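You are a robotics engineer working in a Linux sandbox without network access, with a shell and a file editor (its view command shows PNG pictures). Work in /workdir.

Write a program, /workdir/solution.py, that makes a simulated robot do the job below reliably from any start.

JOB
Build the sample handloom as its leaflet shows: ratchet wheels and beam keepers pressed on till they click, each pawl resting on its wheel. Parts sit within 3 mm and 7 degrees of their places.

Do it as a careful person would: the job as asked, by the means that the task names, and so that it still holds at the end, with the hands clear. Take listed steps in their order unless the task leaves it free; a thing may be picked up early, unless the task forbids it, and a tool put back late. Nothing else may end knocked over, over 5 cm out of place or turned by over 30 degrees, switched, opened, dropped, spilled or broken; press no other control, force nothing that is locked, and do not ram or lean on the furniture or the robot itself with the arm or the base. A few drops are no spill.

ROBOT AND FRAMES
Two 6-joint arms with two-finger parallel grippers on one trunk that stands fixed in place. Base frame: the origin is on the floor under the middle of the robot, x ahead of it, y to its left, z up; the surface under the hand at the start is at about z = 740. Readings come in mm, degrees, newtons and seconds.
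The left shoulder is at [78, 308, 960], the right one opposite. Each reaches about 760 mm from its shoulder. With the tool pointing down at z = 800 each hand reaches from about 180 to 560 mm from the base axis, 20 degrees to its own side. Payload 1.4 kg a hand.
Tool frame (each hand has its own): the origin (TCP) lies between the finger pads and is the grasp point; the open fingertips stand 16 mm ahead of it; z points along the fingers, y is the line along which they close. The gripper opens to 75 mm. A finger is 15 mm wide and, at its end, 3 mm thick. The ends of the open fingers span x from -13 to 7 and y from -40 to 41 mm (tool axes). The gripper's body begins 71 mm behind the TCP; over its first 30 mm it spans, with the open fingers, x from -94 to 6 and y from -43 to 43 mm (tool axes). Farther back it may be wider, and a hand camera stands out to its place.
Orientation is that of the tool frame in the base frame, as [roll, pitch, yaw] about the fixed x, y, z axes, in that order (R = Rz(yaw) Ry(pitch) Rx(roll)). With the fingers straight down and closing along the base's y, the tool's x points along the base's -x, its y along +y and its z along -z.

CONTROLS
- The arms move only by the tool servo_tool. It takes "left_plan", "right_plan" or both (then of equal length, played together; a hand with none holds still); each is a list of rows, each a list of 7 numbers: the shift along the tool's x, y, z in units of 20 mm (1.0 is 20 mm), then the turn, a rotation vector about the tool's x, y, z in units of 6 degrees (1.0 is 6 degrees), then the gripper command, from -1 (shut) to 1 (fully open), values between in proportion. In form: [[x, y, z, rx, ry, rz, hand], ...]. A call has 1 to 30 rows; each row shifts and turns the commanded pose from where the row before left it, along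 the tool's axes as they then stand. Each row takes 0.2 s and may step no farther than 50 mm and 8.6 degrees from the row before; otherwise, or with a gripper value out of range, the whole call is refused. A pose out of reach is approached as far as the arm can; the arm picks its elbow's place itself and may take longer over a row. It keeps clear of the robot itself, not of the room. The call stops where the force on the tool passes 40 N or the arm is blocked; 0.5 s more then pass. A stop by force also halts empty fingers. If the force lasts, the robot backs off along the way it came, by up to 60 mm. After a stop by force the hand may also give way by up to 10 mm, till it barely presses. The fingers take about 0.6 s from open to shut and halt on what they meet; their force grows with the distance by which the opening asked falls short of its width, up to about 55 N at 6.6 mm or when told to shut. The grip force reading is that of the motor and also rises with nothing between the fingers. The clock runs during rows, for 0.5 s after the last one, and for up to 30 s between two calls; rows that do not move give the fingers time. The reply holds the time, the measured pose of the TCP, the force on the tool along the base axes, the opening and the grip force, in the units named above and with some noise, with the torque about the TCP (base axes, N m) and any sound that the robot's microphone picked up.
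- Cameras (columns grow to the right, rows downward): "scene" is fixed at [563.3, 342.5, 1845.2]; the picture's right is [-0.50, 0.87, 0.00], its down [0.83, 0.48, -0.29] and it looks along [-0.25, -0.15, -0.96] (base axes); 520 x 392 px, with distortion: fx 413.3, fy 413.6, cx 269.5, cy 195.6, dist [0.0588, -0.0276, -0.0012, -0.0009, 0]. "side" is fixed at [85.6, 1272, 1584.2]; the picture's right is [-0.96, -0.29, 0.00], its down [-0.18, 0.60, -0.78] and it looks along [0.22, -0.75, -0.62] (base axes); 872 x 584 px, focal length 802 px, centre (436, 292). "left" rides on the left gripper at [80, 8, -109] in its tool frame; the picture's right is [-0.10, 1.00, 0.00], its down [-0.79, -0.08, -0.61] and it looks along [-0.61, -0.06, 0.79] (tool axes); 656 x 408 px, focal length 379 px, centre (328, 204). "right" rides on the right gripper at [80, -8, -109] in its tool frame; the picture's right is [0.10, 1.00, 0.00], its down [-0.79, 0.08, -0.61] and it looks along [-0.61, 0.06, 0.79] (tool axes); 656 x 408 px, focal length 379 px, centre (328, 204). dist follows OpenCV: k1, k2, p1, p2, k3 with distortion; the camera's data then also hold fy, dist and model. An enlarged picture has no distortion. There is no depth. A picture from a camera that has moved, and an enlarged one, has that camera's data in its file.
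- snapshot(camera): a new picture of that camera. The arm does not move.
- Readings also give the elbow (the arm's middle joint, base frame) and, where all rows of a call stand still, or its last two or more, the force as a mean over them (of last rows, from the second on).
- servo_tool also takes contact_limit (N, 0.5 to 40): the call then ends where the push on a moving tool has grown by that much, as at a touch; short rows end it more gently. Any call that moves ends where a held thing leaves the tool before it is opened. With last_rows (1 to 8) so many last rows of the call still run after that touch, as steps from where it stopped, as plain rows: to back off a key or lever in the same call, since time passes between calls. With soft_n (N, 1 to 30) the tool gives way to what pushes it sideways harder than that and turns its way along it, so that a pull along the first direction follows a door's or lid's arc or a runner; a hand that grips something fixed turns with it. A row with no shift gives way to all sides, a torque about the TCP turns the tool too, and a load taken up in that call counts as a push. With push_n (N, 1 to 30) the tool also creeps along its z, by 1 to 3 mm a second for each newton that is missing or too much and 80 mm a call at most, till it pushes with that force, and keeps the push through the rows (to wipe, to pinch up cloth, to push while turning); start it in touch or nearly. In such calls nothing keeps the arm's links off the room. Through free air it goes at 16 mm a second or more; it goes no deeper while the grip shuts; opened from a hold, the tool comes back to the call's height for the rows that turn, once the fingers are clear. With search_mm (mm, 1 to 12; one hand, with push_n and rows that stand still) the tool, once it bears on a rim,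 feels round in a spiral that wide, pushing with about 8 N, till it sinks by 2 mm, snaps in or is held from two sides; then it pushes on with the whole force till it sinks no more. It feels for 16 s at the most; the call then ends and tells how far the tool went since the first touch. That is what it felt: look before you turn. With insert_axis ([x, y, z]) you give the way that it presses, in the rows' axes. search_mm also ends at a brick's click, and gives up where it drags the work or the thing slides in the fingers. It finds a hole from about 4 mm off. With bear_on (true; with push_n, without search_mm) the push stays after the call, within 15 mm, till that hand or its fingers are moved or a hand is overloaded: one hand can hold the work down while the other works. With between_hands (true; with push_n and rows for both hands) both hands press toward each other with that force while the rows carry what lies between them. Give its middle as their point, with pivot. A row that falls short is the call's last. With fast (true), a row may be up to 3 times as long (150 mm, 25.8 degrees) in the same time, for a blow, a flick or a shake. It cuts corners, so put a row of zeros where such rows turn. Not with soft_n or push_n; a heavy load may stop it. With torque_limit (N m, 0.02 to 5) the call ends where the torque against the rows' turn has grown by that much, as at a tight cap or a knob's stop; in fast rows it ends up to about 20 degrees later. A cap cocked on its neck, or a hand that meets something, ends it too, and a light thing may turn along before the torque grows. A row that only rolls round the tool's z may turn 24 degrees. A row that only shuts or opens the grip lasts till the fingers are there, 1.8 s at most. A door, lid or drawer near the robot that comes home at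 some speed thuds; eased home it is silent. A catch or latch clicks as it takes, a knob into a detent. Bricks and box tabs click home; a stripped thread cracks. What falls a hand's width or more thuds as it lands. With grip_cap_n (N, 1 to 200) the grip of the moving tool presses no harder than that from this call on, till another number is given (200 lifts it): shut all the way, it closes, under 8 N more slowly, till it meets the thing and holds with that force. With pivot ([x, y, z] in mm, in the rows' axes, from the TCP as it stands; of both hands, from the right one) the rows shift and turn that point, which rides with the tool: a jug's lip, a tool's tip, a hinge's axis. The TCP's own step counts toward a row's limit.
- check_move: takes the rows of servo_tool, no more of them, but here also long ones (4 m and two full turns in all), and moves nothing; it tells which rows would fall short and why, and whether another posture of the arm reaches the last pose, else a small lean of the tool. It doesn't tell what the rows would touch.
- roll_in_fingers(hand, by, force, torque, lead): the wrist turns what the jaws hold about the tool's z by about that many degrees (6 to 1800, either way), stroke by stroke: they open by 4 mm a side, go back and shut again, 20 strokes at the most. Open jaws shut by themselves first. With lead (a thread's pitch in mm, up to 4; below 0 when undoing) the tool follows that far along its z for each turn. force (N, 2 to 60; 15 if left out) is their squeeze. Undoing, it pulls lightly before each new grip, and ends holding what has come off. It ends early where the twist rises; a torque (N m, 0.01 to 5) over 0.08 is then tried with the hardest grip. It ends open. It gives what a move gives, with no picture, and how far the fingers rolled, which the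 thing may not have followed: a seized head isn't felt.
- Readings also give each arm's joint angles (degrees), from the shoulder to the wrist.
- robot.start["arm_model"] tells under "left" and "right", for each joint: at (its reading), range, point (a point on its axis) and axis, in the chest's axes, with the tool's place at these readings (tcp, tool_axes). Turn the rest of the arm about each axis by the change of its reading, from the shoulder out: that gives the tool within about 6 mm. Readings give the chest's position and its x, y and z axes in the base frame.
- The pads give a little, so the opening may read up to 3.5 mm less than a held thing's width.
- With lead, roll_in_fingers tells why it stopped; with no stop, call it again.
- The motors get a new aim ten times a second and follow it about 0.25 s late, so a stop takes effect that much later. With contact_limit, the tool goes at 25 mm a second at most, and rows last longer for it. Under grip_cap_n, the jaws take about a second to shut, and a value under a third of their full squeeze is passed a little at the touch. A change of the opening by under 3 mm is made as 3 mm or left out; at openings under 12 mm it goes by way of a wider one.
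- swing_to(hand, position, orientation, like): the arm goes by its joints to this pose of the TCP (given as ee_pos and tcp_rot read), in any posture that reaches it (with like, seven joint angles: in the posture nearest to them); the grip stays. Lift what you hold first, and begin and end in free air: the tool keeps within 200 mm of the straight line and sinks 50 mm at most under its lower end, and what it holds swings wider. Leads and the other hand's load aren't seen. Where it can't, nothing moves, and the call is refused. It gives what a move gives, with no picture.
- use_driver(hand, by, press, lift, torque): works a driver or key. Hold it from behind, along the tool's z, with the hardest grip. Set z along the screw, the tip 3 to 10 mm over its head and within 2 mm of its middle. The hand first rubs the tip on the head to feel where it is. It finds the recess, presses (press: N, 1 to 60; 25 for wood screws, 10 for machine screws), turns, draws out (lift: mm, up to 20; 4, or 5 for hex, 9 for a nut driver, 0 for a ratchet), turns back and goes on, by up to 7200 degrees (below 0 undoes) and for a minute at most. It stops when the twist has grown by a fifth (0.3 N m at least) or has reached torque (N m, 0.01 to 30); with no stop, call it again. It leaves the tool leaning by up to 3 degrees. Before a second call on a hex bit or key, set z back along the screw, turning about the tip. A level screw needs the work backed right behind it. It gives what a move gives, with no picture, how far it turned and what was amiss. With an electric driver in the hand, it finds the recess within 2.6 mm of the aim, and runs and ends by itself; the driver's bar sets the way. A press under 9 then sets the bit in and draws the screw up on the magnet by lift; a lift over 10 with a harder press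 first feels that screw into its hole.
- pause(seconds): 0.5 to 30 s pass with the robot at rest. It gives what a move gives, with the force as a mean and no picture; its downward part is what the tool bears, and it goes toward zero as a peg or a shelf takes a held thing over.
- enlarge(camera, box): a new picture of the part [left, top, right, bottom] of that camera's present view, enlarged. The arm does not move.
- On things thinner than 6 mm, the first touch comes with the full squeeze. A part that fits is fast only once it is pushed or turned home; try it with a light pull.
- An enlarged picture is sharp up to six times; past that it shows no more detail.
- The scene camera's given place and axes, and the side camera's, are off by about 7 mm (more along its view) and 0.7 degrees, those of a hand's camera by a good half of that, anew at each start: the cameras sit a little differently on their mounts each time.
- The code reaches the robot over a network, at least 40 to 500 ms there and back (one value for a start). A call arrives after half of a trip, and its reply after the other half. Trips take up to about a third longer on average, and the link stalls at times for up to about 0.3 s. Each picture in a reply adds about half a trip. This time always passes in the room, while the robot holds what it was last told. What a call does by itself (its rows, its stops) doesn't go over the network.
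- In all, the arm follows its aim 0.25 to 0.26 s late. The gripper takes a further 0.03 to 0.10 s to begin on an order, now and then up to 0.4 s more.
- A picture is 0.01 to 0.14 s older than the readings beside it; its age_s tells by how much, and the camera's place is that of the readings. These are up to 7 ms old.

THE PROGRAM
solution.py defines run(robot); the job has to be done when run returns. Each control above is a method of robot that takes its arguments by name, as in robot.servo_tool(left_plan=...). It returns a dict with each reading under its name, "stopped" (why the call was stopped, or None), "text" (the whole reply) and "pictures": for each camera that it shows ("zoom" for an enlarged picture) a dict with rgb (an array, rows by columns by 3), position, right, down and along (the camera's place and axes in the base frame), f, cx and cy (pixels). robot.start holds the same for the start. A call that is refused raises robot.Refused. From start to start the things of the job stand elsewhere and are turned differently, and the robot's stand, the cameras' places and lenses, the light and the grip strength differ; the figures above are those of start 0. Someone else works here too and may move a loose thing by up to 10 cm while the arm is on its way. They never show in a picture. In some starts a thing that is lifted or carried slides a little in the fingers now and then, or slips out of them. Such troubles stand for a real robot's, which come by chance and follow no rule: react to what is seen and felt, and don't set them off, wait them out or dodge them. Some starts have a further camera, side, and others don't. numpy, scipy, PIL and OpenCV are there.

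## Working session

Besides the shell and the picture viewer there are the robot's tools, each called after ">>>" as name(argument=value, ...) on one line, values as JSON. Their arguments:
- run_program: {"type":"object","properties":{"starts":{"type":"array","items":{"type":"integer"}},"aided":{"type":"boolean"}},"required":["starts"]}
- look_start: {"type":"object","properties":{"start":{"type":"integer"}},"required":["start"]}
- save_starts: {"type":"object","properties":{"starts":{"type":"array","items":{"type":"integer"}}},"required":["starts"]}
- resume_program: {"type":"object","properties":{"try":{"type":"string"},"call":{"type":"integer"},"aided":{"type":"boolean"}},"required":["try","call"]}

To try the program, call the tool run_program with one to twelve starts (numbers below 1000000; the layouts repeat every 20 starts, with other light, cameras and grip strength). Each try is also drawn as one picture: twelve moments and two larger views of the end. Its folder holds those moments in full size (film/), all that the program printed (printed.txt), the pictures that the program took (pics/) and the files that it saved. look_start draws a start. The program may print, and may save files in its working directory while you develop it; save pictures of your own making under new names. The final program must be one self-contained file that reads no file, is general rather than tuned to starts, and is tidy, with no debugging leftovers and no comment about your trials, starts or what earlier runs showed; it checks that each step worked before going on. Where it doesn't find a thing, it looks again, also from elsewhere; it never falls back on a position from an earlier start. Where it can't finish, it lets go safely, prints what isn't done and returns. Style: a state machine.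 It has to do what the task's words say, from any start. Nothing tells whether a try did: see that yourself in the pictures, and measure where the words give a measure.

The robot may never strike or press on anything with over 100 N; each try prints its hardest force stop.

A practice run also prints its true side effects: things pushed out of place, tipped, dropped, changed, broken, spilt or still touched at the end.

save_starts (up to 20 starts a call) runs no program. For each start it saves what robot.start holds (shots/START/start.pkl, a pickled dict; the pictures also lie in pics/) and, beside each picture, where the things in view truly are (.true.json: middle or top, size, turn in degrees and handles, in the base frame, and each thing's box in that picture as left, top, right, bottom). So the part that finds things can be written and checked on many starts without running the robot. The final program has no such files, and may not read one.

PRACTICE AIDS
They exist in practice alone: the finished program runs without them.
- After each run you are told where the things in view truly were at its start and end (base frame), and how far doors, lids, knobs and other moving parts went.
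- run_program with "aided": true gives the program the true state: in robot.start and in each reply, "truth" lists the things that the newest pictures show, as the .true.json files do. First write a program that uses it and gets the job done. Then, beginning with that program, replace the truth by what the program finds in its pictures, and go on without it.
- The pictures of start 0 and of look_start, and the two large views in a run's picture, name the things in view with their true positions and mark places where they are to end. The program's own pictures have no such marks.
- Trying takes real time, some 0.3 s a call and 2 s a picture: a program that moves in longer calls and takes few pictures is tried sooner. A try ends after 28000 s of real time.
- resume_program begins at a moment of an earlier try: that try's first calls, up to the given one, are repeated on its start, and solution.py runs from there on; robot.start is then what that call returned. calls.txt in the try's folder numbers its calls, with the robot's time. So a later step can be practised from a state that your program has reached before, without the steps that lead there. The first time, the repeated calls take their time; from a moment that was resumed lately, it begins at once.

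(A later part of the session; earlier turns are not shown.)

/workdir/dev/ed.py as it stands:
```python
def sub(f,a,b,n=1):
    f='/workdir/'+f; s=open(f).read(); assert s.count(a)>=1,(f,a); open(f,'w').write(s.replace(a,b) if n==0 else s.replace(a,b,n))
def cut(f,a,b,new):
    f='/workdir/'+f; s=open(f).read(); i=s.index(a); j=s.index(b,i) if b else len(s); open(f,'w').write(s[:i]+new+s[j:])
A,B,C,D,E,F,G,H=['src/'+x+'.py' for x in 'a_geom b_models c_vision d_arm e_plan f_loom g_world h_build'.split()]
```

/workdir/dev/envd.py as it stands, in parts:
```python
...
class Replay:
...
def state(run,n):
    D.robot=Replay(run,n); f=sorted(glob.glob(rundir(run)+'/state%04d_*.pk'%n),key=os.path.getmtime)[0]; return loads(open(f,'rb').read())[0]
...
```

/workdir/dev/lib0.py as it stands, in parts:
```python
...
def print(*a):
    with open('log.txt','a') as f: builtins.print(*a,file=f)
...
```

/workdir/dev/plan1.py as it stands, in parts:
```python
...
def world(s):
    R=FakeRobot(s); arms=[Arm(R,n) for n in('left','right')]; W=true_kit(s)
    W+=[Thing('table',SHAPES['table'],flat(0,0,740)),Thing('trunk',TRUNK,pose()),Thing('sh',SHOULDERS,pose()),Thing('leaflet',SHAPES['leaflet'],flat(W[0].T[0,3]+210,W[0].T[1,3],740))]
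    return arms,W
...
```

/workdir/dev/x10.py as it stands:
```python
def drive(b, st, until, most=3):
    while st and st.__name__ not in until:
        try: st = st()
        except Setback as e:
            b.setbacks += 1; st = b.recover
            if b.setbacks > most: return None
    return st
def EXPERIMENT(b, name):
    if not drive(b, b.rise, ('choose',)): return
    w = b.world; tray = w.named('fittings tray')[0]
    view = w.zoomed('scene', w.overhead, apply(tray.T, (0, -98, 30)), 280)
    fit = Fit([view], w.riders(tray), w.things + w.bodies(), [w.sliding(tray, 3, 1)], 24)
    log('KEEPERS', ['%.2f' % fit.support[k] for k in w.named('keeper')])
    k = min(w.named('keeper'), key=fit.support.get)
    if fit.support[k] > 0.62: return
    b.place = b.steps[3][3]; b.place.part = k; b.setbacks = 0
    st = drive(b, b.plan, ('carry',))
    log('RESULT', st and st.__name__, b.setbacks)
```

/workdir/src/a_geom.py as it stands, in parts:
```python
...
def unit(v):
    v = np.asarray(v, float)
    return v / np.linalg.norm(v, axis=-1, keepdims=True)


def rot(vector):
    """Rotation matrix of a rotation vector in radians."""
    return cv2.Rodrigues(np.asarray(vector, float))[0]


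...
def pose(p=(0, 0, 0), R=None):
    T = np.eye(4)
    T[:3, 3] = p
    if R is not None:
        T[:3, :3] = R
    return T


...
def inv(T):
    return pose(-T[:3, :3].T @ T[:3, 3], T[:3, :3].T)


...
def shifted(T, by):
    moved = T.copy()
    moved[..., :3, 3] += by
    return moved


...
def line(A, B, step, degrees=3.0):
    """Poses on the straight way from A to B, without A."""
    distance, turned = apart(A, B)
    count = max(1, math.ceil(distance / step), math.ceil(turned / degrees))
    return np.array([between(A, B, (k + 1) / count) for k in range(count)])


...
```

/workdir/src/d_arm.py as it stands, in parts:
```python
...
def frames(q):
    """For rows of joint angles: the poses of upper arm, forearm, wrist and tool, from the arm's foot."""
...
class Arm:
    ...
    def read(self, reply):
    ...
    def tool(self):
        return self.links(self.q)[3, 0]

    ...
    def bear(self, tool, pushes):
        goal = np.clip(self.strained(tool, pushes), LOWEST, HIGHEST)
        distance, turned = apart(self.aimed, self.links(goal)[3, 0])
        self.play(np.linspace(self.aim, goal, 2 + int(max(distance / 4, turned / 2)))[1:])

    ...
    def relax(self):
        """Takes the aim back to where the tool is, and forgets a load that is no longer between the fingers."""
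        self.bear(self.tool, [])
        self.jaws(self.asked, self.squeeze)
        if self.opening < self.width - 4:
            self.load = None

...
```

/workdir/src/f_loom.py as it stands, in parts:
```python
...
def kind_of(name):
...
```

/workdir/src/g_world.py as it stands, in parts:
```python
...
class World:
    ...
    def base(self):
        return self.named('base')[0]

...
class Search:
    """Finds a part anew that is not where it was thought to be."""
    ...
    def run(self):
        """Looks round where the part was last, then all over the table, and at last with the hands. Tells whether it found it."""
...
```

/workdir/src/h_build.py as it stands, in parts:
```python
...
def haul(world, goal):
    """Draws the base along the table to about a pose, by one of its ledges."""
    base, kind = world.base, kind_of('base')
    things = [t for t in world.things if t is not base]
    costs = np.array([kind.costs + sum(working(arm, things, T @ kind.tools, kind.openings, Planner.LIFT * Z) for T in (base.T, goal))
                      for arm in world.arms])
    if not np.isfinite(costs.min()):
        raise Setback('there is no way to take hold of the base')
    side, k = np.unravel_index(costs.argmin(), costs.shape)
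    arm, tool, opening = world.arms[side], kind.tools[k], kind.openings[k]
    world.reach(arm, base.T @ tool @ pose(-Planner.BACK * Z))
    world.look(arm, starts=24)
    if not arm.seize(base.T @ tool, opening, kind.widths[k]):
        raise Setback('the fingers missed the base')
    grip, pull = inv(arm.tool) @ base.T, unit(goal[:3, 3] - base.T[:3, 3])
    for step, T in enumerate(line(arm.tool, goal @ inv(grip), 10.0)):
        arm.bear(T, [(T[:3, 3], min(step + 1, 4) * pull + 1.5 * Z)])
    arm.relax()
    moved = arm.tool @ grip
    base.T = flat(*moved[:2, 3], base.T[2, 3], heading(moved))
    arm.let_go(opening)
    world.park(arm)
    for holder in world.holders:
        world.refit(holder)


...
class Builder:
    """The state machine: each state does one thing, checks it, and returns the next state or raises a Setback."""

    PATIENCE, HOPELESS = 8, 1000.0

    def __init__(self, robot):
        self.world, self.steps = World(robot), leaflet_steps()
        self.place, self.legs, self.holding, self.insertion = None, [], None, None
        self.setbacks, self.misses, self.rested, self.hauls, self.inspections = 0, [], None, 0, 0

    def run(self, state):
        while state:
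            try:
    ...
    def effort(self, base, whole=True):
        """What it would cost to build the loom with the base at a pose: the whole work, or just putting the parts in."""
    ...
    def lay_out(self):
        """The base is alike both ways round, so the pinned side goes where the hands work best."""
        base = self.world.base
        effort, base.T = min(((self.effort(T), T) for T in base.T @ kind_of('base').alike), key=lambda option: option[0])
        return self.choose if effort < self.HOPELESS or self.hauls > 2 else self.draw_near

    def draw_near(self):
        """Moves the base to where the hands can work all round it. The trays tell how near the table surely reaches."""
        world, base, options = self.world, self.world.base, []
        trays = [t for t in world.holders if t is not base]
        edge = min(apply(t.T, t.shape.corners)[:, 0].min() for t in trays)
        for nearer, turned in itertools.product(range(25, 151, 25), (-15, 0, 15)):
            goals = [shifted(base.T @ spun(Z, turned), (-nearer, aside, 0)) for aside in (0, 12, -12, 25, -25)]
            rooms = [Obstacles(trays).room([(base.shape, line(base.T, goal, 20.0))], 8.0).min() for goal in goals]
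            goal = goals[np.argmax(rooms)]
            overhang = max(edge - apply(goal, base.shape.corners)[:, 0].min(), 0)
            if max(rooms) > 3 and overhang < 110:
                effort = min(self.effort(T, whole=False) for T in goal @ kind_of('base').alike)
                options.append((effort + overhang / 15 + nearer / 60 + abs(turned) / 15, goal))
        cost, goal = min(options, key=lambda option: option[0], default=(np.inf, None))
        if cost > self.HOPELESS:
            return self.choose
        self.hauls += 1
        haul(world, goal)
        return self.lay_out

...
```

```bash
cd /workdir && python3 - <<'E'
exec(open('dev/ed.py').read())
cut(H,"    grip, pull = inv(arm.tool) @ base.T","    arm.relax()\n    moved",'''    grip, way, pull = inv(arm.tool) @ base.T, unit(goal[:3, 3] - base.T[:3, 3]), 1
    for T in line(arm.tool, goal @ inv(grip), 10.0):
        for pull in range(pull, 11):
            arm.bear(T, [(T[:3, 3], pull * way + 1.5 * Z)])
            if (T[:3, 3] - arm.tool[:3, 3]) @ way < 4:
                break
''')
sub(H,'''                effort = min(self.effort(T, whole=False) for T in goal @ kind_of('base').alike)
                options.append((effort + overhang / 15 + nearer / 60 + abs(turned) / 15, goal))''','''                effort = min(self.effort(shifted(T, self.MARGIN), whole=False) for T in goal @ kind_of('base').alike)
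                options.append((effort + overhang / 25 + nearer / 80 + abs(turned) / 15, goal))''')
sub(H,'''        return self.choose if effort < self.HOPELESS or self.hauls > 2 else self.draw_near
''','''        if not self.hauls:
            effort += self.effort(shifted(base.T, self.MARGIN), whole=False)
        return self.choose if effort < self.HOPELESS or self.hauls > 2 else self.draw_near
''')
sub(H,"    PATIENCE, HOPELESS = 8, 1000.0\n","    PATIENCE, HOPELESS, MARGIN = 8, 1000.0, 15 * X\n")
E
cat > dev/fake.py <<'E'
exec(open('/workdir/dev/envd.py').read())
class Fake:
    "perfect kinematics, the same pictures again and again: only good for finding exceptions"
    class Refused(Exception): pass
    def __init__(s,world,run):
        s.w=world; s.start=Replay(run).start; s.truth=None
        s.T={a.name:a.nominal@frames(a.aim[None])[3,0] for a in world.arms}; s.o={a.name:a.opening for a in world.arms}
    def servo_tool(s,**k):
        for h in s.T:
            for r in k.get(h+'_plan',[]):
                s.T[h]=s.T[h]@pose(np.array(r[:3])*20,rot(np.radians(np.array(r[3:6])*6))); s.o[h]=max((r[6]+1)*37.5,13)
        out={'stopped':None}
        for h,T in s.T.items(): out.update({h+'_ee_pos':T[:3,3],h+'_tcp_rot':Rotation.from_matrix(T[:3,:3]).as_euler('xyz',degrees=True),h+'_opening':s.o[h],h+'_contact_force':[0,0,0]})
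        return out
    def snapshot(s,camera): return {'pictures':{camera:s.start['pictures'][camera]}}
    def enlarge(s,camera,box): return {'pictures':{'zoom':s.start['pictures'][camera]}}
def faked(run,n):
    b=state(run,n); f=Fake(b.world,run); b.world.robot=f; D.robot=f
    for a in b.world.arms: a.robot=f
    return b
E
cat > dev/t.py <<'E'
exec(open('dev/fake.py').read())
import cProfile,pstats
b=faked('044_start1',43) if 0 else faked('044_start1',int(sorted(glob.glob('runs/044_start1/state*search*'))[0].split('state')[-1][:4]))
L=log
log=lambda *a: L(*a) if 'fit' not in str(a[0]) else 0
t0=time.time(); 
pr=cProfile.Profile(); pr.enable()
print(Search(b.world,b.part,[]).run(),time.time()-t0)
pr.disable(); pstats.Stats(pr).sort_stats('cumtime').print_stats(14)
b=faked('044_start16',28); print(b.effort(b.world.base.T,False))
try: haul(b.world,shifted(b.world.base.T,-60*X))
except Setback as e: print(e)
E
python3 dev/t.py 2>&1 | cut -c1-150 | grep -v GUESSES | tail -42
```

```text
   EXAMINE ('0.29', 'from', array([ 510.4, -384.5,  753.3]), 'to', array([ 484.3, -401.9,  757.2]), 'up', [0.28, -0.09, 0.96])
   EXAMINE ('0.11', 'from', array([ 507.9, -411.5,  747.5]), 'to', array([ 512.1, -408.9,  752.6]), 'up', [0.1, 0.98, -0.16])
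   EXAMINE ('0.00', 'from', array([251.2, 451.6, 762.5]), 'to', array([251.2, 451.6, 762.5]), 'up', [0.0, 0.0, 1.0])
   EXAMINE ('0.00', 'from', array([273.1, 457.3, 757.5]), 'to', array([273.1, 457.3, 757.5]), 'up', [0.0, 0.0, -1.0])
   EXAMINE ('0.44', 'from', array([502.2, 439.4, 758.8]), 'to', array([501.3, 435.9, 757.9]), 'up', [0.87, 0.04, 0.49])
   EXAMINE ('0.31', 'from', array([449.1, 393.9, 758.8]), 'to', array([448.2, 392.3, 761.1]), 'up', [0.98, 0.09, -0.18])
   EXAMINE ('0.27', 'from', array([576.1, -88.6, 753.3]), 'to', array([563.6, -91.8, 754.3]), 'up', [0.98, -0.04, 0.19])
   EXAMINE ('0.64', 'from', array([ 178.9, -187.8,  757. ]), 'to', array([ 147.1, -219.9,  757.1]), 'up', [-1.0, 0.06, -0.08])
   EXAMINE ('0.48', 'from', array([326.1,  12.4, 757. ]), 'to', array([328.3,  18.5, 781.1]), 'up', [0.6, 0.12, 0.79])
   EXAMINE ('0.54', 'from', array([ 161.5, -205.3,  753.3]), 'to', array([ 143.6, -220.6,  758.1]), 'up', [0.57, 0.1, -0.82])
True 59.69531846046448
         20577321 function calls (20566515 primitive calls) in 59.694 seconds

   Ordered by: cumulative time
   List reduced from 517 to 14 due to restriction <14>

   ncalls  tottime  percall  cumtime  percall filename:lineno(function)
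        1    0.010    0.010   59.694   59.694 /workdir/src/g_world.py:335(run)
       38    0.013    0.000   59.406    1.563 debug:147(g)
       10    0.000    0.000   41.913    4.191 /workdir/src/g_world.py:327(examine)
        8    0.000    0.000   37.639    4.705 debug:158(_ident2)
        8    0.012    0.002   37.230    4.654 /workdir/src/g_world.py:317(identify)
        8    0.065    0.008   24.965    3.121 /workdir/src/g_world.py:286(candidates)
    23400    0.250    0.000   24.555    0.001 /workdir/src/c_vision.py:323(chart)
31929/22329    3.891    0.000   19.593    0.001 {built-in method builtins.sum}
     2944    0.094    0.000   17.460    0.006 /workdir/src/g_world.py:273(guesses)
    12186    4.839    0.000   15.048    0.001 /workdir/src/c_vision.py:43(cast)
      264    0.012    0.000   14.063    0.053 debug:50(_fit2)
      264    0.022    0.000   14.025    0.053 /workdir/src/c_vision.py:162(__init__)
       51    0.903    0.018   13.058    0.256 /workdir/src/c_vision.py:275(__init__)
      240    0.012    0.000   12.657    0.053 /workdir/src/g_world.py:305(polish)


Traceback (most recent call last):
  File "/workdir/dev/t.py", line 10, in <module>
    b=faked('044_start16',28); print(b.effort(b.world.base.T,False))
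                                     ~~~~~~~~^^^^^^^^^^^^^^^^^^^^^^
  File "debug", line 150, in g
TypeError: <lambda>() takes 3 positional arguments but 4 were given
```

```bash
cd /workdir && sed -i "s/b.effort(b.world.base.T,False)/b.effort(b.world.base.T,whole=False)/; s/^print(Search.*//; s/^pr.disable.*//" dev/t.py && python3 dev/t.py 2>&1 | tail -3 | cut -c1-150; python3 dev/mk.py exp=dev/x10.py
```

```text
   EFFORT [500.6 201.8] 168 1000.3
1000.327180101236
2588 lines
```

>>> run_program(starts=[3,7,8,11,13,15,16,18])

```text
start 3: the program ran to its end; ended at 219 s after 84 calls; force stops 0; side effects: none; picture: runs/045_start3/film.png
truly, at the start (base frame, mm): loom base middle [343.0, 245.0, 751.0], turned -175.0 degrees; pinned loom side middle [336.0, 660.0, 801.0], turned -9.0 degrees; cross rail middle [328.0, 612.0, 771.0], turned -9.0 degrees; cloth beam middle [375.0, 45.0, 772.0], turned -98.0 degrees; pawl middle [384.0, -120.0, 751.0], turned -8.0 degrees; heddle post middle [190.0, 526.0, 804.0], turned -99.0 degrees; plain loom side middle [345.0, 713.0, 801.0], turned -9.0 degrees; cross rail middle [321.0, 571.0, 771.0], turned -9.0 degrees; warp beam middle [367.0, -18.0, 772.0], turned -98.0 degrees; pawl middle [462.0, -130.0, 751.0], turned -8.0 degrees; heddle post middle [431.0, 486.0, 804.0], turned -99.0 degrees; heddle middle [314.0, 530.0, 794.0], turned -9.0 degrees; sample shuttle middle [360.0, -66.0, 755.0], turned -98.0 degrees; beam keeper middle [243.0, -149.0, 764.0], turned -8.0 degrees; beam keeper middle [313.0, -158.0, 764.0], turned -8.0 degrees; beam keeper middle [382.0, -168.0, 764.0], turned -8.0 degrees
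truly, at the end (base frame, mm): loom base middle [343.0, 245.0, 751.0], turned -175.0 degrees; pinned loom side middle [336.0, 660.0, 801.0], turned -9.0 degrees; cross rail middle [328.0, 612.0, 771.0], turned -9.0 degrees; cloth beam middle [375.0, 45.0, 772.0], turned -98.0 degrees; pawl middle [384.0, -120.0, 751.0], turned -8.0 degrees; heddle post middle [190.0, 526.0, 804.0], turned -99.0 degrees; plain loom side middle [345.0, 713.0, 801.0], turned -9.0 degrees; cross rail middle [321.0, 571.0, 771.0], turned -9.0 degrees; warp beam middle [367.0, -18.0, 772.0], turned -98.0 degrees; pawl middle [462.0, -130.0, 751.0], turned -8.0 degrees; heddle post middle [431.0, 486.0, 804.0], turned -99.0 degrees; heddle middle [314.0, 530.0, 794.0], turned -9.0 degrees; sample shuttle middle [360.0, -66.0, 755.0], turned -98.0 degrees; beam keeper middle [243.0, -149.0, 764.0], turned -8.0 degrees; beam keeper middle [313.0, -158.0, 764.0], turned -8.0 degrees; beam keeper middle [382.0, -168.0, 764.0], turned -8.0 degrees

start 7: the program ran to its end; ended at 587 s after 306 calls; force stops 0; side effects: none; picture: runs/045_start7/film.png
truly, at the start (base frame, mm): loom base middle [372.0, 260.0, 751.0], turned -90.0 degrees; pinned loom side middle [330.0, 644.0, 801.0], turned 3.0 degrees; cross rail middle [332.0, 596.0, 771.0], turned 3.0 degrees; cloth beam middle [355.0, 22.0, 772.0], turned -94.0 degrees; pawl middle [374.0, -142.0, 751.0], turned -4.0 degrees; heddle post middle [215.0, 483.0, 804.0], turned -87.0 degrees; plain loom side middle [328.0, 698.0, 801.0], turned 3.0 degrees; cross rail middle [334.0, 554.0, 771.0], turned 3.0 degrees; warp beam middle [351.0, -42.0, 772.0], turned -94.0 degrees; pawl middle [452.0, -147.0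, 751.0], turned -4.0 degrees; heddle post middle [459.0, 494.0, 804.0], turned -87.0 degrees; heddle middle [336.0, 512.0, 794.0], turned 3.0 degrees; sample shuttle middle [347.0, -89.0, 755.0], turned -94.0 degrees; beam keeper middle [214.0, -86.0, 753.0], turned -8.0 degrees; beam keeper middle [305.0, -185.0, 764.0], turned -4.0 degrees; beam keeper middle [375.0, -190.0, 764.0], turned -4.0 degrees
truly, at the end (base frame, mm): loom base middle [372.0, 260.0, 751.0], turned -90.0 degrees; pinned loom side middle [330.0, 642.0, 801.0], turned 3.0 degrees; cross rail middle [332.0, 594.0, 771.0], turned 3.0 degrees; cloth beam middle [355.0, 22.0, 772.0], turned -94.0 degrees; pawl middle [374.0, -142.0, 751.0], turned -4.0 degrees; heddle post middle [215.0, 481.0, 804.0], turned -87.0 degrees; plain loom side middle [328.0, 696.0, 801.0], turned 3.0 degrees; cross rail middle [334.0, 552.0, 771.0], turned 3.0 degrees; warp beam middle [351.0, -42.0, 772.0], turned -94.0 degrees; pawl middle [452.0, -147.0, 751.0], turned -4.0 degrees; heddle post middle [459.0, 492.0, 804.0], turned -87.0 degrees; heddle middle [325.0, 509.0, 794.0], turned 3.0 degrees; sample shuttle middle [347.0, -89.0, 755.0], turned -94.0 degrees; beam keeper middle [214.0, -86.0, 753.0], turned -8.0 degrees; beam keeper middle [305.0, -185.0, 764.0], turned -4.0 degrees; beam keeper middle [375.0, -190.0, 764.0], turned -4.0 degrees

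start 8: the program ran to its end; ended at 229 s after 109 calls; force stops 0; side effects: sampler keeper2 is still touched; picture: runs/045_start8/film.png
truly, at the start (base frame, mm): loom base middle [413.0, 201.0, 751.0], turned -174.0 degrees; pinned loom side middle [352.0, 565.0, 801.0], turned 1.0 degrees; cross rail middle [353.0, 517.0, 771.0], turned 1.0 degrees; cloth beam middle [370.0, -25.0, 772.0], turned -92.0 degrees; pawl middle [395.0, -188.0, 751.0], turned -2.0 degrees; heddle post middle [233.0, 406.0, 804.0], turned -89.0 degrees; plain loom side middle [350.0, 619.0, 801.0], turned 1.0 degrees; cross rail middle [354.0, 475.0, 771.0], turned 1.0 degrees; warp beam middle [368.0, -89.0, 772.0], turned -92.0 degrees; pawl middle [473.0, -190.0, 751.0], turned -2.0 degrees; heddle post middle [477.0, 412.0, 804.0], turned -89.0 degrees; heddle middle [355.0, 433.0, 794.0], turned 1.0 degrees; sample shuttle middle [366.0, -137.0, 755.0], turned -92.0 degrees; beam keeper middle [258.0, -231.0, 764.0], turned -2.0 degrees; beam keeper middle [328.0, -234.0, 764.0], turned -2.0 degrees; beam keeper middle [560.0, -247.0, 747.0], turned -93.0 degrees
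truly, at the end (base frame, mm): loom base middle [385.0, 202.0, 751.0], turned -179.0 degrees; pinned loom side middle [352.0, 565.0, 801.0], turned 1.0 degrees; cross rail middle [353.0, 517.0, 771.0], turned 1.0 degrees; cloth beam middle [370.0, -25.0, 772.0], turned -92.0 degrees; pawl middle [395.0, -188.0, 751.0], turned -2.0 degrees; heddle post middle [233.0, 406.0, 804.0], turned -89.0 degrees; plain loom side middle [350.0, 619.0, 801.0], turned 1.0 degrees; cross rail middle [354.0, 475.0, 771.0], turned 1.0 degrees; warp beam middle [368.0, -89.0, 772.0], turned -92.0 degrees; pawl middle [473.0, -190.0, 751.0], turned -2.0 degrees; heddle post middle [477.0, 412.0, 804.0], turned -89.0 degrees; heddle middle [355.0, 433.0, 794.0], turned 1.0 degrees; sample shuttle middle [366.0, -137.0, 755.0], turned -92.0 degrees; beam keeper middle [258.0, -231.0, 764.0], turned -2.0 degrees; beam keeper middle [328.0, -234.0, 764.0], turned -2.0 degrees; beam keeper middle [450.0, 9.0, 958.0], turned -146.0 degrees

start 11: the program ran to its end; ended at 225 s after 96 calls; force stops 0; side effects: sampler keeper2 is still touched; picture: runs/045_start11/film.png
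truly, at the start (base frame, mm): loom base middle [536.0, 208.0, 751.0], turned -88.0 degrees; pinned loom side middle [462.0, 611.0, 801.0], turned 10.0 degrees; cross rail middle [470.0, 564.0, 771.0], turned 10.0 degrees; cloth beam middle [483.0, -12.0, 772.0], turned -90.0 degrees; pawl middle [513.0, -174.0, 751.0], turned 0.0 degrees; heddle post middle [368.0, 437.0, 804.0], turned -80.0 degrees; plain loom side middle [453.0, 665.0, 801.0], turned 10.0 degrees; cross rail middle [477.0, 523.0, 771.0], turned 10.0 degrees; warp beam middle [482.0, -76.0, 772.0], turned -90.0 degrees; pawl middle [591.0, -174.0, 751.0], turned 0.0 degrees; heddle post middle [609.0, 478.0, 804.0], turned -80.0 degrees; heddle middle [484.0, 481.0, 794.0], turned 10.0 degrees; sample shuttle middle [482.0, -124.0, 755.0], turned -90.0 degrees; beam keeper middle [377.0, -222.0, 764.0], turned 0.0 degrees; beam keeper middle [447.0, -222.0, 764.0], turned 0.0 degrees; beam keeper middle [629.0, -237.0, 760.0], turned 93.0 degrees
truly, at the end (base frame, mm): loom base middle [417.0, 203.0, 751.0], turned -89.0 degrees; pinned loom side middle [462.0, 611.0, 801.0], turned 10.0 degrees; cross rail middle [470.0, 564.0, 771.0], turned 10.0 degrees; cloth beam middle [483.0, -12.0, 772.0], turned -90.0 degrees; pawl middle [513.0, -174.0, 751.0], turned 0.0 degrees; heddle post middle [368.0, 437.0, 804.0], turned -80.0 degrees; plain loom side middle [453.0, 665.0, 801.0], turned 10.0 degrees; cross rail middle [477.0, 523.0, 771.0], turned 10.0 degrees; warp beam middle [482.0, -76.0, 772.0], turned -90.0 degrees; pawl middle [591.0, -174.0, 751.0], turned 0.0 degrees; heddle post middle [609.0, 478.0, 804.0], turned -80.0 degrees; heddle middle [484.0, 481.0, 794.0], turned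 10.0 degrees; sample shuttle middle [482.0, -124.0, 755.0], turned -90.0 degrees; beam keeper middle [377.0, -222.0, 764.0], turned 0.0 degrees; beam keeper middle [447.0, -222.0, 764.0], turned 0.0 degrees; beam keeper middle [627.0, -238.0, 798.0], turned 92.0 degrees

start 13: the program ran to its end; ended at 147 s after 64 calls; force stops 0; side effects: sampler keeper3 is still touched; picture: runs/045_start13/film.png
truly, at the start (base frame, mm): loom base middle [418.0, 177.0, 751.0], turned -88.0 degrees; pinned loom side middle [455.0, 554.0, 801.0], turned 1.0 degrees; cross rail middle [456.0, 506.0, 771.0], turned 1.0 degrees; cloth beam middle [405.0, -57.0, 772.0], turned -88.0 degrees; pawl middle [443.0, -217.0, 751.0], turned 2.0 degrees; heddle post middle [335.0, 397.0, 804.0], turned -89.0 degrees; plain loom side middle [455.0, 608.0, 801.0], turned 1.0 degrees; cross rail middle [456.0, 464.0, 771.0], turned 1.0 degrees; warp beam middle [408.0, -121.0, 772.0], turned -88.0 degrees; pawl middle [520.0, -214.0, 751.0], turned 2.0 degrees; heddle post middle [579.0, 399.0, 804.0], turned -89.0 degrees; heddle middle [457.0, 422.0, 794.0], turned 1.0 degrees; sample shuttle middle [409.0, -169.0, 755.0], turned -88.0 degrees; beam keeper middle [309.0, -271.0, 764.0], turned 2.0 degrees; beam keeper middle [379.0, -268.0, 764.0], turned 2.0 degrees; beam keeper middle [449.0, -265.0, 764.0], turned 2.0 degrees
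truly, at the end (base frame, mm): loom base middle [418.0, 177.0, 751.0], turned -88.0 degrees; pinned loom side middle [455.0, 554.0, 801.0], turned 1.0 degrees; cross rail middle [456.0, 506.0, 771.0], turned 1.0 degrees; cloth beam middle [405.0, -57.0, 772.0], turned -88.0 degrees; pawl middle [443.0, -217.0, 751.0], turned 2.0 degrees; heddle post middle [335.0, 397.0, 804.0], turned -89.0 degrees; plain loom side middle [455.0, 608.0, 801.0], turned 1.0 degrees; cross rail middle [456.0, 464.0, 771.0], turned 1.0 degrees; warp beam middle [408.0, -121.0, 772.0], turned -88.0 degrees; pawl middle [520.0, -214.0, 751.0], turned 2.0 degrees; heddle post middle [579.0, 399.0, 804.0], turned -89.0 degrees; heddle middle [457.0, 422.0, 794.0], turned 1.0 degrees; sample shuttle middle [409.0, -169.0, 755.0], turned -88.0 degrees; beam keeper middle [309.0, -271.0, 764.0], turned 2.0 degrees; beam keeper middle [379.0, -268.0, 764.0], turned 2.0 degrees; beam keeper middle [449.0, -265.0, 764.0], turned 2.0 degrees

start 15: the program ran to its end; ended at 894 s after 364 calls; force stops 0; side effects: none; picture: runs/045_start15/film.png
truly, at the start (base frame, mm): loom base middle [409.0, 261.0, 751.0], turned -93.0 degrees; pinned loom side middle [369.0, 647.0, 801.0], turned -1.0 degrees; cross rail middle [368.0, 599.0, 771.0], turned -1.0 degrees; cloth beam middle [357.0, 28.0, 772.0], turned -86.0 degrees; pawl middle [398.0, -132.0, 751.0], turned 4.0 degrees; heddle post middle [244.0, 494.0, 804.0], turned -91.0 degrees; plain loom side middle [371.0, 701.0, 801.0], turned -1.0 degrees; cross rail middle [367.0, 557.0, 771.0], turned -1.0 degrees; warp beam middle [361.0, -36.0, 772.0], turned -86.0 degrees; pawl middle [476.0, -127.0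, 751.0], turned 4.0 degrees; heddle post middle [488.0, 488.0, 804.0], turned -91.0 degrees; heddle middle [366.0, 515.0, 794.0], turned -1.0 degrees; sample shuttle middle [364.0, -84.0, 755.0], turned -86.0 degrees; beam keeper middle [266.0, -189.0, 764.0], turned 4.0 degrees; beam keeper middle [336.0, -184.0, 764.0], turned 4.0 degrees; beam keeper middle [406.0, -180.0, 764.0], turned 4.0 degrees
truly, at the end (base frame, mm): loom base middle [409.0, 261.0, 751.0], turned -93.0 degrees; pinned loom side middle [369.0, 647.0, 801.0], turned -1.0 degrees; cross rail middle [368.0, 599.0, 771.0], turned -1.0 degrees; cloth beam middle [357.0, 28.0, 772.0], turned -86.0 degrees; pawl middle [398.0, -132.0, 751.0], turned 4.0 degrees; heddle post middle [244.0, 494.0, 804.0], turned -91.0 degrees; plain loom side middle [371.0, 701.0, 801.0], turned -1.0 degrees; cross rail middle [367.0, 557.0, 771.0], turned -1.0 degrees; warp beam middle [361.0, -36.0, 772.0], turned -86.0 degrees; pawl middle [476.0, -127.0, 751.0], turned 4.0 degrees; heddle post middle [488.0, 488.0, 804.0], turned -91.0 degrees; heddle middle [366.0, 515.0, 794.0], turned -1.0 degrees; sample shuttle middle [364.0, -84.0, 755.0], turned -86.0 degrees; beam keeper middle [266.0, -189.0, 764.0], turned 4.0 degrees; beam keeper middle [336.0, -184.0, 764.0], turned 4.0 degrees; beam keeper middle [406.0, -180.0, 764.0], turned 4.0 degrees

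start 16: the program ran to its end; ended at 454 s after 196 calls; force stops 0; side effects: sampler keeper2 is still touched; picture: runs/045_start16/film.png
truly, at the start (base frame, mm): loom base middle [490.0, 195.0, 751.0], turned -12.0 degrees; pinned loom side middle [498.0, 578.0, 801.0], turned -6.0 degrees; cross rail middle [493.0, 530.0, 771.0], turned -6.0 degrees; cloth beam middle [467.0, -21.0, 772.0], turned -90.0 degrees; pawl middle [496.0, -183.0, 751.0], turned 0.0 degrees; heddle post middle [360.0, 436.0, 804.0], turned -96.0 degrees; plain loom side middle [503.0, 632.0, 801.0], turned -6.0 degrees; cross rail middle [488.0, 489.0, 771.0], turned -6.0 degrees; warp beam middle [466.0, -85.0, 772.0], turned -90.0 degrees; pawl middle [574.0, -183.0, 751.0], turned 0.0 degrees; heddle post middle [603.0, 410.0, 804.0], turned -96.0 degrees; heddle middle [484.0, 447.0, 794.0], turned -6.0 degrees; sample shuttle middle [466.0, -133.0, 755.0], turned -90.0 degrees; beam keeper middle [360.0, -230.0, 764.0], turned 0.0 degrees; beam keeper middle [430.0, -231.0, 764.0], turned 0.0 degrees; beam keeper middle [339.0, -64.0, 753.0], turned -30.0 degrees
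truly, at the end (base frame, mm): loom base middle [408.0, 196.0, 751.0], turned 3.0 degrees; pinned loom side middle [498.0, 578.0, 801.0], turned -6.0 degrees; cross rail middle [493.0, 530.0, 771.0], turned -6.0 degrees; cloth beam middle [467.0, -21.0, 772.0], turned -90.0 degrees; pawl middle [496.0, -183.0, 751.0], turned 0.0 degrees; heddle post middle [360.0, 436.0, 804.0], turned -96.0 degrees; plain loom side middle [503.0, 632.0, 801.0], turned -6.0 degrees; cross rail middle [488.0, 489.0, 771.0], turned -6.0 degrees; warp beam middle [466.0, -85.0, 772.0], turned -90.0 degrees; pawl middle [574.0, -183.0, 751.0], turned 0.0 degrees; heddle post middle [603.0, 410.0, 804.0], turned -96.0 degrees; heddle middle [484.0, 447.0, 794.0], turned -6.0 degrees; sample shuttle middle [466.0, -133.0, 755.0], turned -90.0 degrees; beam keeper middle [360.0, -230.0, 764.0], turned 0.0 degrees; beam keeper middle [430.0, -231.0, 764.0], turned 0.0 degrees; beam keeper middle [442.0, -91.0, 985.0], turned -165.0 degrees

start 18: the program ran to its end; ended at 268 s after 94 calls; force stops 0; side effects: none; picture: runs/045_start18/film.png
truly, at the start (base frame, mm): loom base middle [333.0, 317.0, 751.0], turned -83.0 degrees; pinned loom side middle [360.0, 712.0, 801.0], turned -2.0 degrees; cross rail middle [359.0, 664.0, 771.0], turned -2.0 degrees; cloth beam middle [329.0, 85.0, 772.0], turned -88.0 degrees; pawl middle [365.0, -76.0, 751.0], turned 2.0 degrees; heddle post middle [234.0, 559.0, 804.0], turned -92.0 degrees; plain loom side middle [362.0, 766.0, 801.0], turned -2.0 degrees; cross rail middle [358.0, 622.0, 771.0], turned -2.0 degrees; warp beam middle [331.0, 21.0, 772.0], turned -88.0 degrees; pawl middle [442.0, -74.0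, 751.0], turned 2.0 degrees; heddle post middle [478.0, 552.0, 804.0], turned -92.0 degrees; heddle middle [356.0, 580.0, 794.0], turned -2.0 degrees; sample shuttle middle [332.0, -27.0, 755.0], turned -88.0 degrees; beam keeper middle [198.0, -139.0, 759.0], turned 0.0 degrees; beam keeper middle [300.0, -126.0, 764.0], turned 2.0 degrees; beam keeper middle [370.0, -124.0, 764.0], turned 2.0 degrees
truly, at the end (base frame, mm): loom base middle [333.0, 317.0, 751.0], turned -83.0 degrees; pinned loom side middle [360.0, 712.0, 801.0], turned -2.0 degrees; cross rail middle [359.0, 664.0, 771.0], turned -2.0 degrees; cloth beam middle [329.0, 85.0, 772.0], turned -88.0 degrees; pawl middle [365.0, -76.0, 751.0], turned 2.0 degrees; heddle post middle [234.0, 559.0, 804.0], turned -92.0 degrees; plain loom side middle [362.0, 766.0, 801.0], turned -2.0 degrees; cross rail middle [358.0, 622.0, 771.0], turned -2.0 degrees; warp beam middle [331.0, 21.0, 772.0], turned -88.0 degrees; pawl middle [442.0, -74.0, 751.0], turned 2.0 degrees; heddle post middle [478.0, 552.0, 804.0], turned -92.0 degrees; heddle middle [356.0, 580.0, 794.0], turned -2.0 degrees; sample shuttle middle [332.0, -27.0, 755.0], turned -88.0 degrees; beam keeper middle [198.0, -139.0, 759.0], turned 0.0 degrees; beam keeper middle [300.0, -126.0, 764.0], turned 2.0 degrees; beam keeper middle [370.0, -124.0, 764.0], turned 2.0 degrees
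```

```bash
cd /workdir; cat > dev/ks.sh <<'E'
for d in /workdir/runs/$1_start*; do echo "-- ${d##*start}"; grep -E "KEEPERS|EXAMINE|SETBACK|RESULT|Error|END|STOPP|== (draw|put_down|offer)" $d/log.txt | sed -E "s/ +/ /g; s/array//g; s/[(),']//g; s/\.[0-9]\]/]/g; s/\.[0-9] / /g" | cut -c1-110 | tail -${2:-12}; done
E
chmod +x dev/ks.sh; dev/ks.sh 045
```

```text
-- 11
28 == draw_near clock 61 real 160
62 KEEPERS [0.91 0.98 0.20 0.19]
65 SETBACK the keeper is not where it was
82 EXAMINE 0.70 from [ 623 -231 762] to [ 623 -231 760] up [-0.01 -0.03 1]
96 RESULT carry 1
96 END clock 224 real 410
-- 13
29 KEEPERS [0.94 0.90 0.92 0.12]
32 SETBACK the keeper is not where it was
48 EXAMINE 0.82 from [ 554 -273 762] to [ 555 -273 761] up [-0 -0.01 0.87]
64 RESULT carry 1
64 END clock 146 real 275
-- 15
254 SETBACK the keeper is not to be found
269 EXAMINE 0.39 from [ 471 -177 766] to [ 481 -189 742] up [0.01 0.71 0]
298 EXAMINE 0.54 from [224 -89 753. ] to [224.  -88 754] up [0.01 -1 0]
307 EXAMINE 0.02 from [172 897 757. ] to [172 895.  757] up [0.04 0.07 1]
315 EXAMINE 0.06 from [359 -12 758] to [360 -14 755] up [0.89 -0 0.35]
323 EXAMINE 0.40 from [363 -6.  780] to [347 7 776] up [0.14 -0.39 0.91]
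356 EXAMINE 0.00 from [129 6 757. ] to [129 6 757. ] up [0 0 1]
357 EXAMINE 0.00 from [109 0 753] to [109 0 753] up [0.88 0 0.47]
364 EXAMINE 0.32 from [451 457 772] to [448.  433 753] up [0.03 0.04 1]
364 SETBACK the keeper is not to be found
364 RESULT None 4
364 END clock 893 real 873
-- 16
28 == draw_near clock 61 real 168
58 == draw_near clock 136 real 338
83 == draw_near clock 203 real 424
111 KEEPERS [1.00 1.00 0.00 1.00]
114 SETBACK the keeper is not where it was
130 EXAMINE 0.16 from [ 512.  -224 767] to [ 505.  -217 784] up [0.82 -0.39 -0.41]
138 EXAMINE 0.26 from [ 549 -117 773] to [ 543 -113 778] up [0 -0.56 0.57]
162 EXAMINE 0.85 from [349 -61 753. ] to [348 -60 751] up [-0.01 -1 -0]
176 == offer keeper clock 422 real 612
196 RESULT carry 1
196 END clock 454 real 641
-- 18
27 KEEPERS [0.00 0.84 0.74 0.94]
31 SETBACK the keeper is not where it was
52 EXAMINE 0.82 from [ 194 -136 758] to [ 194 -149 758. ] up [-0.01 -1 -0.01]
52 SETBACK there is no way to bring the keeper to its place
73 EXAMINE 0.74 from [ 194 -148 758. ] to [ 194 -149 758] up [0.01 1 -0]
73 SETBACK there is no way to bring the keeper to its place
94 EXAMINE 0.66 from [ 194 -148 758] to [ 194 -149 758] up [-0.01 -1 -0]
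94 SETBACK there is no way to bring the keeper to its place
94 RESULT None 4
94 END clock 267 real 323
-- 3
33 KEEPERS [0.98 0.91 0.87 0.27]
36 SETBACK the keeper is not where it was
52 EXAMINE 0.89 from [ 514 -194 747] to [ 514 -195.  746] up [0 -1 -0]
52 SETBACK there is no way to bring the keeper to its place
68 EXAMINE 0.76 from [ 514 -194 753] to [ 514 -194 746] up [0 -1 0.01]
68 SETBACK there is no way to bring the keeper to its place
84 EXAMINE 0.68 from [ 521 -187 752. ] to [ 514 -194 747] up [0 -1 -0.01]
84 SETBACK there is no way to bring the keeper to its place
84 RESULT None 4
84 END clock 217 real 325
-- 7
129 EXAMINE 0.00 from [200 487 806. ] to [200 487 806. ] up [0 0 1]
136 EXAMINE 0.21 from [280 70 763] to [278 67 764] up [0.76 -0.22 0.61]
145 EXAMINE 0.36 from [409.  -13 753. ] to [392 -2 764] up [0 0.27 0.96]
153 EXAMINE 0.61 from [341 541 762] to [319 517 787] up [-0.83 0.01 -0.56]
164 == put_down keeper clock 413 real 510
192 == put_down keeper clock 446 real 535
218 == put_down keeper clock 477 real 559
244 == put_down keeper clock 508 real 585
269 == put_down keeper clock 539 real 610
294 == put_down keeper clock 569 real 637
306 RESULT None 9
306 END clock 587 real 652
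-- 8
28 == draw_near clock 62 real 170
60 KEEPERS [0.83 0.94 0.20 0.92]
63 SETBACK the keeper is not where it was
79 EXAMINE 0.90 from [ 567 -242 747] to [ 567 -243 745] up [0 1 0.01]
91 == offer keeper clock 204 real 421
109 RESULT carry 1
109 END clock 228 real 442
```

```bash
cd /workdir && wc -l src/*.py && ls runs | tail -30
```

```text
    11 src/0_head.py
   213 src/a_geom.py
   132 src/b_models.py
   333 src/c_vision.py
   243 src/d_arm.py
   116 src/e_plan.py
   337 src/f_loom.py
   355 src/g_world.py
   641 src/h_build.py
  2381 total
037_start0
038_start0
039_start0
040_start0
041_start0
042_start0
043_start0
043_start10
043_start13
043_start15
043_start3
043_start4
044_start1
044_start11
044_start13
044_start15
044_start16
044_start18
044_start3
044_start5
044_start7
044_start8
045_start11
045_start13
045_start15
045_start16
045_start18
045_start3
045_start7
045_start8
```

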